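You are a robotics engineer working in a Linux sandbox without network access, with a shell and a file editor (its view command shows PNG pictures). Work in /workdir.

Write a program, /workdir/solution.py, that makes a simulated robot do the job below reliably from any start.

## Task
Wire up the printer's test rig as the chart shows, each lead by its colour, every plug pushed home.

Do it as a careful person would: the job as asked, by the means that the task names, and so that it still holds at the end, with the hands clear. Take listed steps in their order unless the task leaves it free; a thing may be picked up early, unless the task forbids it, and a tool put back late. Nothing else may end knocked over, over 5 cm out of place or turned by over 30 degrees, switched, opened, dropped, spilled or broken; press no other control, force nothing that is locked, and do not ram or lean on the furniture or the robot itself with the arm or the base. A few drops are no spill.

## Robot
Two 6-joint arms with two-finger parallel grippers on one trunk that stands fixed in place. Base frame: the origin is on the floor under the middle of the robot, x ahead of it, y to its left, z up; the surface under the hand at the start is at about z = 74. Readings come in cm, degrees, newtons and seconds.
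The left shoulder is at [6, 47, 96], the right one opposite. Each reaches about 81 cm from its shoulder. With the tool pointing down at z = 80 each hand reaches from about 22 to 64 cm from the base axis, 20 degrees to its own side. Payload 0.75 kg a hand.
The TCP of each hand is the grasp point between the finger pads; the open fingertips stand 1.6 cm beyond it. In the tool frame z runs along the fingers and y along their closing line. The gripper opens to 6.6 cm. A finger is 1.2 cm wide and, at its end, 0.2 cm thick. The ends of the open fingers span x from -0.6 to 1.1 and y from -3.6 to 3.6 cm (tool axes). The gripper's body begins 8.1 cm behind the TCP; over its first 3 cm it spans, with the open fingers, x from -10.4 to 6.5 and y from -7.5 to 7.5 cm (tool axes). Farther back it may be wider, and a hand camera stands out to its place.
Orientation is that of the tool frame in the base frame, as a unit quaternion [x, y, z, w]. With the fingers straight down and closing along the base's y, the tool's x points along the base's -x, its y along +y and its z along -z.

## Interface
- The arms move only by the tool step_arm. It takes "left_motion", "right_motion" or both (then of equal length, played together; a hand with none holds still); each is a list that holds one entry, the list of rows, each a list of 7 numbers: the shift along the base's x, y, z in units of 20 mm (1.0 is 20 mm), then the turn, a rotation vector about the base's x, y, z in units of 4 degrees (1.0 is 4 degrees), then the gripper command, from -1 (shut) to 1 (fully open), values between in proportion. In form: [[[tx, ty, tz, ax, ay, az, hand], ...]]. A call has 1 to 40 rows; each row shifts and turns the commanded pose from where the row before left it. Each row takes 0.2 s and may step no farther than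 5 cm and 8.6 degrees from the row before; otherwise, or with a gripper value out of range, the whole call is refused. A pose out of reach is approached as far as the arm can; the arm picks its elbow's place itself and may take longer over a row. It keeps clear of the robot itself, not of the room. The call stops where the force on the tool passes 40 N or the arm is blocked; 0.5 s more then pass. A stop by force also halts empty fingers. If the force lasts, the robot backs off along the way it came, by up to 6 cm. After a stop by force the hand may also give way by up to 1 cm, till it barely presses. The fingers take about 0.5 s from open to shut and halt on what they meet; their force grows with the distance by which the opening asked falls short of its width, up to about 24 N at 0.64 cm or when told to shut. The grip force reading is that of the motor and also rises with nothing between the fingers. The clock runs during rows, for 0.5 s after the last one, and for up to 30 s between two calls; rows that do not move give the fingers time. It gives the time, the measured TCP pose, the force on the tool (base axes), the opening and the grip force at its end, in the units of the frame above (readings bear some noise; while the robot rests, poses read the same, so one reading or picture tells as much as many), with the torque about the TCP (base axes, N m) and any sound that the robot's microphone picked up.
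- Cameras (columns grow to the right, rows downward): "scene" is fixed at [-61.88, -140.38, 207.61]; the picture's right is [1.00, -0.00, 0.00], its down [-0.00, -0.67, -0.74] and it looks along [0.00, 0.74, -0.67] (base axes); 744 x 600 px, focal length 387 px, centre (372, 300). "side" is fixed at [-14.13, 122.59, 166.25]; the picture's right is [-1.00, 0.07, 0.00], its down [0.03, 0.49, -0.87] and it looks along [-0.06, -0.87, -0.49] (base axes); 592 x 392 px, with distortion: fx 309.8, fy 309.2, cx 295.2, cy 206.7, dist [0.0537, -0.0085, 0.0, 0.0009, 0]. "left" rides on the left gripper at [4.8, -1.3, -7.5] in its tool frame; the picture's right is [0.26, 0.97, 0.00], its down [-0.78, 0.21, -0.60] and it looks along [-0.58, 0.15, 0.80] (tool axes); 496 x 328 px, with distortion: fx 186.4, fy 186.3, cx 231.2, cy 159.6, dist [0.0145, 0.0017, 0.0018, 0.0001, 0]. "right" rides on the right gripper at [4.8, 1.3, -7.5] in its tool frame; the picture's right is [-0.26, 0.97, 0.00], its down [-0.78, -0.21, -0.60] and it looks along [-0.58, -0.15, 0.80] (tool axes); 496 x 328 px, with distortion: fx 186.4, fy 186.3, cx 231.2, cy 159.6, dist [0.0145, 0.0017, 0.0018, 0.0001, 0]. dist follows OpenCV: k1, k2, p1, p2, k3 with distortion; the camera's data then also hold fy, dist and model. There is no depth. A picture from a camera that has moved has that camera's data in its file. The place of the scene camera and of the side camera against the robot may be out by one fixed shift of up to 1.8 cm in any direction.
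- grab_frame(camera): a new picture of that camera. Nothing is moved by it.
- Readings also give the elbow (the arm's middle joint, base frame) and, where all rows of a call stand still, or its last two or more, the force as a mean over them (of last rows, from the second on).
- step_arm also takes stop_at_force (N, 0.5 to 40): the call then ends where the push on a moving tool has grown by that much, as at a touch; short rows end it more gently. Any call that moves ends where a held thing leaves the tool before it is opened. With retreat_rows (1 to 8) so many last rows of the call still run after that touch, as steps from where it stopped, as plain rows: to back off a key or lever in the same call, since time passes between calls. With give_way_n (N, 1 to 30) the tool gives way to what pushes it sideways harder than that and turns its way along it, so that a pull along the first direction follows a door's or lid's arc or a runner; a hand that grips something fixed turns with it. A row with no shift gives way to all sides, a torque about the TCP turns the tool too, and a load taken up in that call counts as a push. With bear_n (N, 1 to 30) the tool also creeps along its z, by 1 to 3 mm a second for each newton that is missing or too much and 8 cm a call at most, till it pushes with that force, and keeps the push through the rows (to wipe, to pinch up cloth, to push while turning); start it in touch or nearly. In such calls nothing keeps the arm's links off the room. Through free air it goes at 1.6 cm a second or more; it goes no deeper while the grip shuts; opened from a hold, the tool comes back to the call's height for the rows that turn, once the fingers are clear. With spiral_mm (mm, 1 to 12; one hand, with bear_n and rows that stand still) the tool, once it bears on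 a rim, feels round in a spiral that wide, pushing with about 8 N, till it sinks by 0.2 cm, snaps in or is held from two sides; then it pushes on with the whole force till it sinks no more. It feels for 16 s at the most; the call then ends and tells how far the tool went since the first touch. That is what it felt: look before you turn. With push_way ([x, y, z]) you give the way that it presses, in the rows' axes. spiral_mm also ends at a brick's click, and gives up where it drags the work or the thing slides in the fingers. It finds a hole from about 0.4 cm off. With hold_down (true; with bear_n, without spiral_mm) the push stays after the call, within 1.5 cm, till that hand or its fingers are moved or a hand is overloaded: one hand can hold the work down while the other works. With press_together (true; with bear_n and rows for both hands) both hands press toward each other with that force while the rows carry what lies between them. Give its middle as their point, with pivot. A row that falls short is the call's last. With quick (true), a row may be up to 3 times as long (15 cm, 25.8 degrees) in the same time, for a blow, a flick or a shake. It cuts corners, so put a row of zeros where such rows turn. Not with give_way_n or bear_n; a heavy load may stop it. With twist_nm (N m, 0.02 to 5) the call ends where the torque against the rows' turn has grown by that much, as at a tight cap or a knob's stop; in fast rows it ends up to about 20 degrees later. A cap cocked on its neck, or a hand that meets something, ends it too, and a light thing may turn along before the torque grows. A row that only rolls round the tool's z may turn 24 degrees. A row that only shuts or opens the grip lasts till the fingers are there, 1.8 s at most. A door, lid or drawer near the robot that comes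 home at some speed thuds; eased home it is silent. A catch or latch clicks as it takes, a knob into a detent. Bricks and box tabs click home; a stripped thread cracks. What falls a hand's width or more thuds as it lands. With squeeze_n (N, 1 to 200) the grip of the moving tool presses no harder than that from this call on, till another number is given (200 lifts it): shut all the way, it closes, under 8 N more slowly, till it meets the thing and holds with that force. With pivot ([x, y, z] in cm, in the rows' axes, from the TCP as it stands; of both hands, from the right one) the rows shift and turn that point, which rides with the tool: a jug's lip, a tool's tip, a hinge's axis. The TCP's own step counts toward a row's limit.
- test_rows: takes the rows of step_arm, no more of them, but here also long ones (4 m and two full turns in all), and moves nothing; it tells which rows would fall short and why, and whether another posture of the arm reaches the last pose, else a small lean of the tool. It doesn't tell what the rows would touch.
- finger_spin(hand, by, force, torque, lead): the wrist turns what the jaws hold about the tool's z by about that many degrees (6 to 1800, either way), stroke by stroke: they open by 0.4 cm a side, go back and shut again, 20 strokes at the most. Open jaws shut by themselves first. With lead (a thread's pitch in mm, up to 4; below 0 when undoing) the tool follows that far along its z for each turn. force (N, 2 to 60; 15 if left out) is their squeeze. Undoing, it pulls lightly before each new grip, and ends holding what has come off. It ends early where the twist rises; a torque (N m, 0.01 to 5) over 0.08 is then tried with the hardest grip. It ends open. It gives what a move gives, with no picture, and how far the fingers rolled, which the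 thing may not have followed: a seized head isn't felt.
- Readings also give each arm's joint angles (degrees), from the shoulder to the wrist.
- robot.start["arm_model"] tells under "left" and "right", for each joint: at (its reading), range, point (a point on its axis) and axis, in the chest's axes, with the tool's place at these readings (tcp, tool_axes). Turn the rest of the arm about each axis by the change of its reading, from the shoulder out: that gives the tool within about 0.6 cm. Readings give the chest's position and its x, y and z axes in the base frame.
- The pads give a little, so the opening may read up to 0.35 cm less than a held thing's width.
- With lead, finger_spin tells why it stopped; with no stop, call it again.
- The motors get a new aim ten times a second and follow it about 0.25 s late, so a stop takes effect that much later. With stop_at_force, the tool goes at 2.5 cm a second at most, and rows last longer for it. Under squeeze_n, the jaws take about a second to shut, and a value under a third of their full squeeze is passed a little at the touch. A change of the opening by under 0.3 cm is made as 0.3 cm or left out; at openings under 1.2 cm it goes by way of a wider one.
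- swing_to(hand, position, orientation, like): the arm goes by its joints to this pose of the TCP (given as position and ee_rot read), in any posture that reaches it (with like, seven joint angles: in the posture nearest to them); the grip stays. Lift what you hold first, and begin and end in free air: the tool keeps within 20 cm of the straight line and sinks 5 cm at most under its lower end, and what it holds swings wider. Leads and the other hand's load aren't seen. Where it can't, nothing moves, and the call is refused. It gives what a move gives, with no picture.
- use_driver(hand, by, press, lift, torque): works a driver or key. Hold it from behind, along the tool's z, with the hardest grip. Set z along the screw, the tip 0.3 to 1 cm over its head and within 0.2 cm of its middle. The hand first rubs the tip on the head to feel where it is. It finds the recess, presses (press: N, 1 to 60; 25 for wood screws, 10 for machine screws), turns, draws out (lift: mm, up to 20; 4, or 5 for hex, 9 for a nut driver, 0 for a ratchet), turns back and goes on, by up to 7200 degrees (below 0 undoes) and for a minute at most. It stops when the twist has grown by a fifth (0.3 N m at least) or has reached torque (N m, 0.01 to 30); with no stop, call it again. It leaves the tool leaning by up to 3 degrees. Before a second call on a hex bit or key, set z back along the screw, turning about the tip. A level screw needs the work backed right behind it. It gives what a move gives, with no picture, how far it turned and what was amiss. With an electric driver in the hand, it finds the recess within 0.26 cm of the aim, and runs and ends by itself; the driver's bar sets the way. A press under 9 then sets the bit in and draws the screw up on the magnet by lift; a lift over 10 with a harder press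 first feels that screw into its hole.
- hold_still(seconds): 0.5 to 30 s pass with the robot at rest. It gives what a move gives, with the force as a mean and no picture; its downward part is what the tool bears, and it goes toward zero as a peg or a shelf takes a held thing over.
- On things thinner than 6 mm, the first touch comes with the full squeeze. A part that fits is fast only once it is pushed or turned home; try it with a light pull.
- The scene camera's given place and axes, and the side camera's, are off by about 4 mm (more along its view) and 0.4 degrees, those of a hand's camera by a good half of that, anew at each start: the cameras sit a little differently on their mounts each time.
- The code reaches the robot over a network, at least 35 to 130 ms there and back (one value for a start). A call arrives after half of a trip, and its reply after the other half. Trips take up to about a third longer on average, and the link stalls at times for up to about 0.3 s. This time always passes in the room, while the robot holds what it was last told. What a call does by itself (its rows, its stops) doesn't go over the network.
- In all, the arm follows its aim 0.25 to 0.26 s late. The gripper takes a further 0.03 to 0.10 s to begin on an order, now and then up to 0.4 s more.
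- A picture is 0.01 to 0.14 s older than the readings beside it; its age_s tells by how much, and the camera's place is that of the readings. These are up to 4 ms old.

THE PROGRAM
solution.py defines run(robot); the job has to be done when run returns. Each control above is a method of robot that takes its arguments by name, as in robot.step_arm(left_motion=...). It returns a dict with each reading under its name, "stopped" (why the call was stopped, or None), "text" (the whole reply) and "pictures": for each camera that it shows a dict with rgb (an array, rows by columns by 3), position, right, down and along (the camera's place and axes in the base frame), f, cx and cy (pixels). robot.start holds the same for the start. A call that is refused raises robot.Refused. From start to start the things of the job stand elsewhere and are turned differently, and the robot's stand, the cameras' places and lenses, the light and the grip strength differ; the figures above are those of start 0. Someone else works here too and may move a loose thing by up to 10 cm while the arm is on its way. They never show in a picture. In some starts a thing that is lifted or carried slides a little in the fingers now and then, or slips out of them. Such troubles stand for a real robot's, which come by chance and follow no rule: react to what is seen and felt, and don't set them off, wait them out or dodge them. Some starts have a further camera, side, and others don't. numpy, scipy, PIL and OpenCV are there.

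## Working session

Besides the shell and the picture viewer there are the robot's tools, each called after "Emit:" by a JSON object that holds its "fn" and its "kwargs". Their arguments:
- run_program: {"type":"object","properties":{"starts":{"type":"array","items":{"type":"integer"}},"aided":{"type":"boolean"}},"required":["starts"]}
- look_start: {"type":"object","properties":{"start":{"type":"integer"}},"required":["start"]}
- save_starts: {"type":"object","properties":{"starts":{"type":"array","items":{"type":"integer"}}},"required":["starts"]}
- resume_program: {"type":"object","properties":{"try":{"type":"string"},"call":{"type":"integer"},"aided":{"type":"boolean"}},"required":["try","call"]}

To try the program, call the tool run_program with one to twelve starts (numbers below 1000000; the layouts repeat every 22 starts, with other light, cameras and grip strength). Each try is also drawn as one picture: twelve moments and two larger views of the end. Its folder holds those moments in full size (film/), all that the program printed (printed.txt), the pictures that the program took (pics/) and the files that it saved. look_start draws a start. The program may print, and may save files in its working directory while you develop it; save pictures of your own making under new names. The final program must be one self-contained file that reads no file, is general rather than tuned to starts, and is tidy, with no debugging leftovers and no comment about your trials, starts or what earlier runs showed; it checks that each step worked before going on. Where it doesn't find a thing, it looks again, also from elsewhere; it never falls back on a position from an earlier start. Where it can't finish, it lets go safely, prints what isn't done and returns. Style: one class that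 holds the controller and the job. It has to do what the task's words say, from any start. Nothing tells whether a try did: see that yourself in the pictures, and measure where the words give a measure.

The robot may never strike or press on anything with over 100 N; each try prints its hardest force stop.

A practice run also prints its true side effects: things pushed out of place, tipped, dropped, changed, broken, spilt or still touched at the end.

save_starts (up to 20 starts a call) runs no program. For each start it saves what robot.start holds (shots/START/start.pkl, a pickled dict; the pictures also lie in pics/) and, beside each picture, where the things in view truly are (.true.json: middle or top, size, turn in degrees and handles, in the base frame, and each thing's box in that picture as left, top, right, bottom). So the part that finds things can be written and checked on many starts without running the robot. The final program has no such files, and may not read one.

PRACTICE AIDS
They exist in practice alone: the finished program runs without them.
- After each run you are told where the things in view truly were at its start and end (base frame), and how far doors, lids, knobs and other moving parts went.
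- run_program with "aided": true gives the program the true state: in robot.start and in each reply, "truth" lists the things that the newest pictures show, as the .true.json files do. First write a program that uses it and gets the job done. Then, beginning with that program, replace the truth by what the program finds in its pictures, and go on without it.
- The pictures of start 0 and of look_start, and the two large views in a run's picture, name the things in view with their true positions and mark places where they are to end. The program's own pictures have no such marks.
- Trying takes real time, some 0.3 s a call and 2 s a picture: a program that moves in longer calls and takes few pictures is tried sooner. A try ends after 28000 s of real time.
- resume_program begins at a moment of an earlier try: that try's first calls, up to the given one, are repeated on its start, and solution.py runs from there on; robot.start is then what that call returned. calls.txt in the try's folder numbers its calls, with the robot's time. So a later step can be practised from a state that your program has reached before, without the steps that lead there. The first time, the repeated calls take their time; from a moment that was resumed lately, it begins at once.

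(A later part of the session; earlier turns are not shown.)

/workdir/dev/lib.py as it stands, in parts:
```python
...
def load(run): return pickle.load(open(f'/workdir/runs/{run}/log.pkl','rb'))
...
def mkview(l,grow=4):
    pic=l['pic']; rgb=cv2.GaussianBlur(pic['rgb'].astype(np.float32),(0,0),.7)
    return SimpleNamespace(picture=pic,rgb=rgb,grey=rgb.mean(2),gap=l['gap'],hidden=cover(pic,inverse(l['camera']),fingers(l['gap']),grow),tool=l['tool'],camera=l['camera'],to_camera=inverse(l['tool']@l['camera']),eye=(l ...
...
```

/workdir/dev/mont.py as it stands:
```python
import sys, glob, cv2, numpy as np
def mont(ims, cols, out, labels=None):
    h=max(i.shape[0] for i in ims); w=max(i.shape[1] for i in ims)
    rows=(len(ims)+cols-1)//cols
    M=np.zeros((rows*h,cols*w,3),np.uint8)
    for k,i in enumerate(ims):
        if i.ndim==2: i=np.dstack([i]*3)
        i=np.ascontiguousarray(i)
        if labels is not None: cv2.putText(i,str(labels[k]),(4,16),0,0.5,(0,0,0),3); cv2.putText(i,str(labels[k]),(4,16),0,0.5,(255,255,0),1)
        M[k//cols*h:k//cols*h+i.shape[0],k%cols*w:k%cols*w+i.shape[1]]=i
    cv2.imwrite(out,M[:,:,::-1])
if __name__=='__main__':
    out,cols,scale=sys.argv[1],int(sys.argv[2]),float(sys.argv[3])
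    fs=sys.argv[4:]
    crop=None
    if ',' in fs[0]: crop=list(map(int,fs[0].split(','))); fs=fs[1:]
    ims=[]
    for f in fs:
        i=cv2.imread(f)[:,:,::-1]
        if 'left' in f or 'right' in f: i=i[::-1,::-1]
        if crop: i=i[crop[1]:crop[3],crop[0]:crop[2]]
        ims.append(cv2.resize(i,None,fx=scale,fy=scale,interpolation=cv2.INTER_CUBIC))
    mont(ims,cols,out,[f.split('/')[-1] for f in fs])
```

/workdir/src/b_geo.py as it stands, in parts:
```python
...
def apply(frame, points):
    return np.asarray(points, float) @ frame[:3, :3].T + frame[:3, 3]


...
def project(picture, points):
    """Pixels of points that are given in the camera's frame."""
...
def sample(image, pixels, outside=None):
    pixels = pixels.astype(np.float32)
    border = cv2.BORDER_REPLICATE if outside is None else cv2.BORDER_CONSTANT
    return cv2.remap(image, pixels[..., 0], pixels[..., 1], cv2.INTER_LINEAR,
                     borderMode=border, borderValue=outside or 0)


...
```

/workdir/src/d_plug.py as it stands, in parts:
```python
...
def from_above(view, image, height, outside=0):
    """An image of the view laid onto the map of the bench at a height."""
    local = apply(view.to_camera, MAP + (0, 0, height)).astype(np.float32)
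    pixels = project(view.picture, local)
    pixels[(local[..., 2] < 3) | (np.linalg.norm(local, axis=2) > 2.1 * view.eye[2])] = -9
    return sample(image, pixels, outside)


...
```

View /workdir/v/a.png

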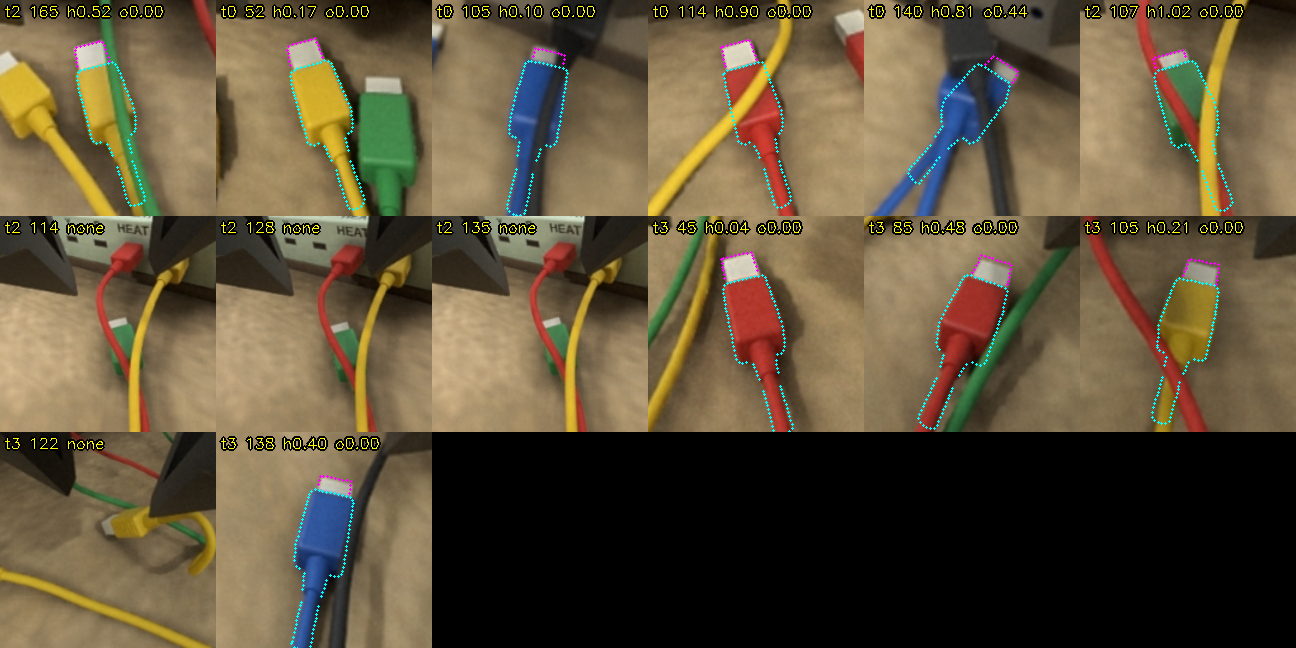

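```bash
cd /workdir/dev; cat > t_c2.py <<'E'
from lib import *
for r,i,c in (('013_start0',105,'blue'),('013_start3',138,'blue'),('012_start5',125,'blue'),('012_start2',50,'blue')):
    l=load(r)[i]; v=mkview(l); F=[p for p in l['plugs'] if p[3]=='pick_up'][0][1]
    seen=(v.hidden==0).astype(np.float32); red,green,blue=np.log(v.rgb+8).transpose(2,0,1); f=np.dstack([red-green,green-blue,green]); b=from_above(v,np.dstack([f,seen]),0)[::4,::4]; f-=np.median(b[b[...,3]>.9,:3],0)
    P=np.array([[(0,y,0) for y in np.arange(1.2,-1.7,-.15)]]); a=sample(f,project(v.picture,apply(v.to_camera@F,P)))[0]
    print(r,i); print('warm ',(a[:,0]*10).round().astype(int)); print('lemon',(a[:,1]*10).round().astype(int)); print('light',(a[:,2]*10).round().astype(int))
E
python3 t_c2.py; cat t_det.py
```

```text
013_start0 105
warm  [ 0  0 -1 -5 -7 -7 -7 -7 -6 -3 -2 -2 -4 -3 -1  0  0  0  0  0]
lemon [ 0 -1 -4 -8 -9 -9 -9 -9 -8 -6 -3 -4 -7 -6 -2  0  0  0  0  0]
light [ -2  -2  -3  -5  -5  -6  -6  -7  -8 -10 -10 -10  -9  -7  -6  -5  -5  -5  -5  -4]
013_start3 138
warm  [ 0  0 -1 -4 -6 -6 -6 -6 -6 -6 -6 -6 -5 -3 -1 -1  0  0  0  0]
lemon [ 0  0 -3 -7 -8 -8 -8 -8 -8 -8 -8 -8 -8 -5 -3 -2  0  0  0  0]
light [ -2  -3  -3  -4  -5  -5  -5  -5  -5  -6  -6  -6  -7  -9 -11 -13 -10  -5  -3  -2]
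012_start5 125
warm  [ 0  0 -2 -5 -6 -7 -6 -7 -7 -7 -7 -7 -7 -5 -1  0  0  0  0  0]
lemon [ 0 -1 -4 -8 -9 -9 -9 -9 -9 -9 -9 -9 -8 -8 -3  0  0  0  0  0]
light [ -2  -3  -4  -4  -5  -5  -5  -5  -5  -5  -5  -5  -5  -7 -10 -10  -9  -5  -2  -2]
012_start2 50
warm  [ 0  0 -1 -4 -5 -5 -5 -5 -5 -5 -5 -5 -5 -4 -1  0  0  0  0  0]
lemon [ 0 -1 -4 -7 -8 -8 -8 -8 -8 -8 -7 -8 -8 -7 -3 -1  0  0  0  0]
light [-1 -2 -3 -4 -4 -4 -4 -4 -4 -4 -4 -4 -5 -7 -8 -8 -6 -4 -3 -3]
from lib import *
from collections import defaultdict
ims=[];R=[];FP=[];lab=[];t0=time.time();n=0; allp=defaultdict(dict)
COL=dict(blue=(40,90,255),green=(0,200,0),red=(255,0,0),yellow=(255,220,0),black=(0,0,0))
V=list(views(lambda r,k,l:l['tag']==sys.argv[1] and r!='010_start11')); maps={}
for v in V:
    for c,F in v.truth: allp[v.run][c,tuple(F[:2,3].round(0))]=[c,F,0]
for v in V:
    M=colour_maps(v); n+=1; im=maps.setdefault(v.run,np.full(MAP.shape,128,np.uint8))
    im[(M['red']!=0)&(im==128).all(2)]=220
    for c in CHART:
        im[M[c]>0]=COL[c]
        for p in find_plugs(v,c,M[c]):
            T=[t for t in allp[v.run].values() if t[0]==c and np.linalg.norm(t[1][:2,3]-p.pose[:2,3])<.8 and t[1][:3,0]@p.pose[:3,0]>.9]
            if T:
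                R.append(np.r_[p.match,p.fit.share,p.fit.count,p.score,twist_to(p.pose,T[0][1])[[0,1,5]]*(1,1,57)])
                for t in T: t[2]=max(t[2],p.score)
            else: FP.append((p.score,v,p))
print((time.time()-t0)/n); R=np.array(R); print(len(R)); print(np.percentile(R,[0,5,25,50,95,100],0))
print(sorted([(round(float(t[2]),2),r[9:],k[0],k[1][0].item(),k[1][1].item()) for r in allp for k,t in allp[r].items()])[:16])
FP.sort(key=lambda x:-x[0]); print(len(FP))
for s,v,p in FP[:12]: print(round(s,2),v.run,v.k,p.colour,p.pose[:3,3],round(p.match,2),round(p.fit.share,2),p.fit.count)
mont([plugcrop(v,p.colour,p.pose,32,3) for s,v,p in FP[:12]],6,'../v/b.png')
mont([cv2.resize(m[::-1,::-1],None,fx=.65,fy=.65,interpolation=cv2.INTER_AREA) for m in maps.values()],3,'../v/a.png',list(maps))
```

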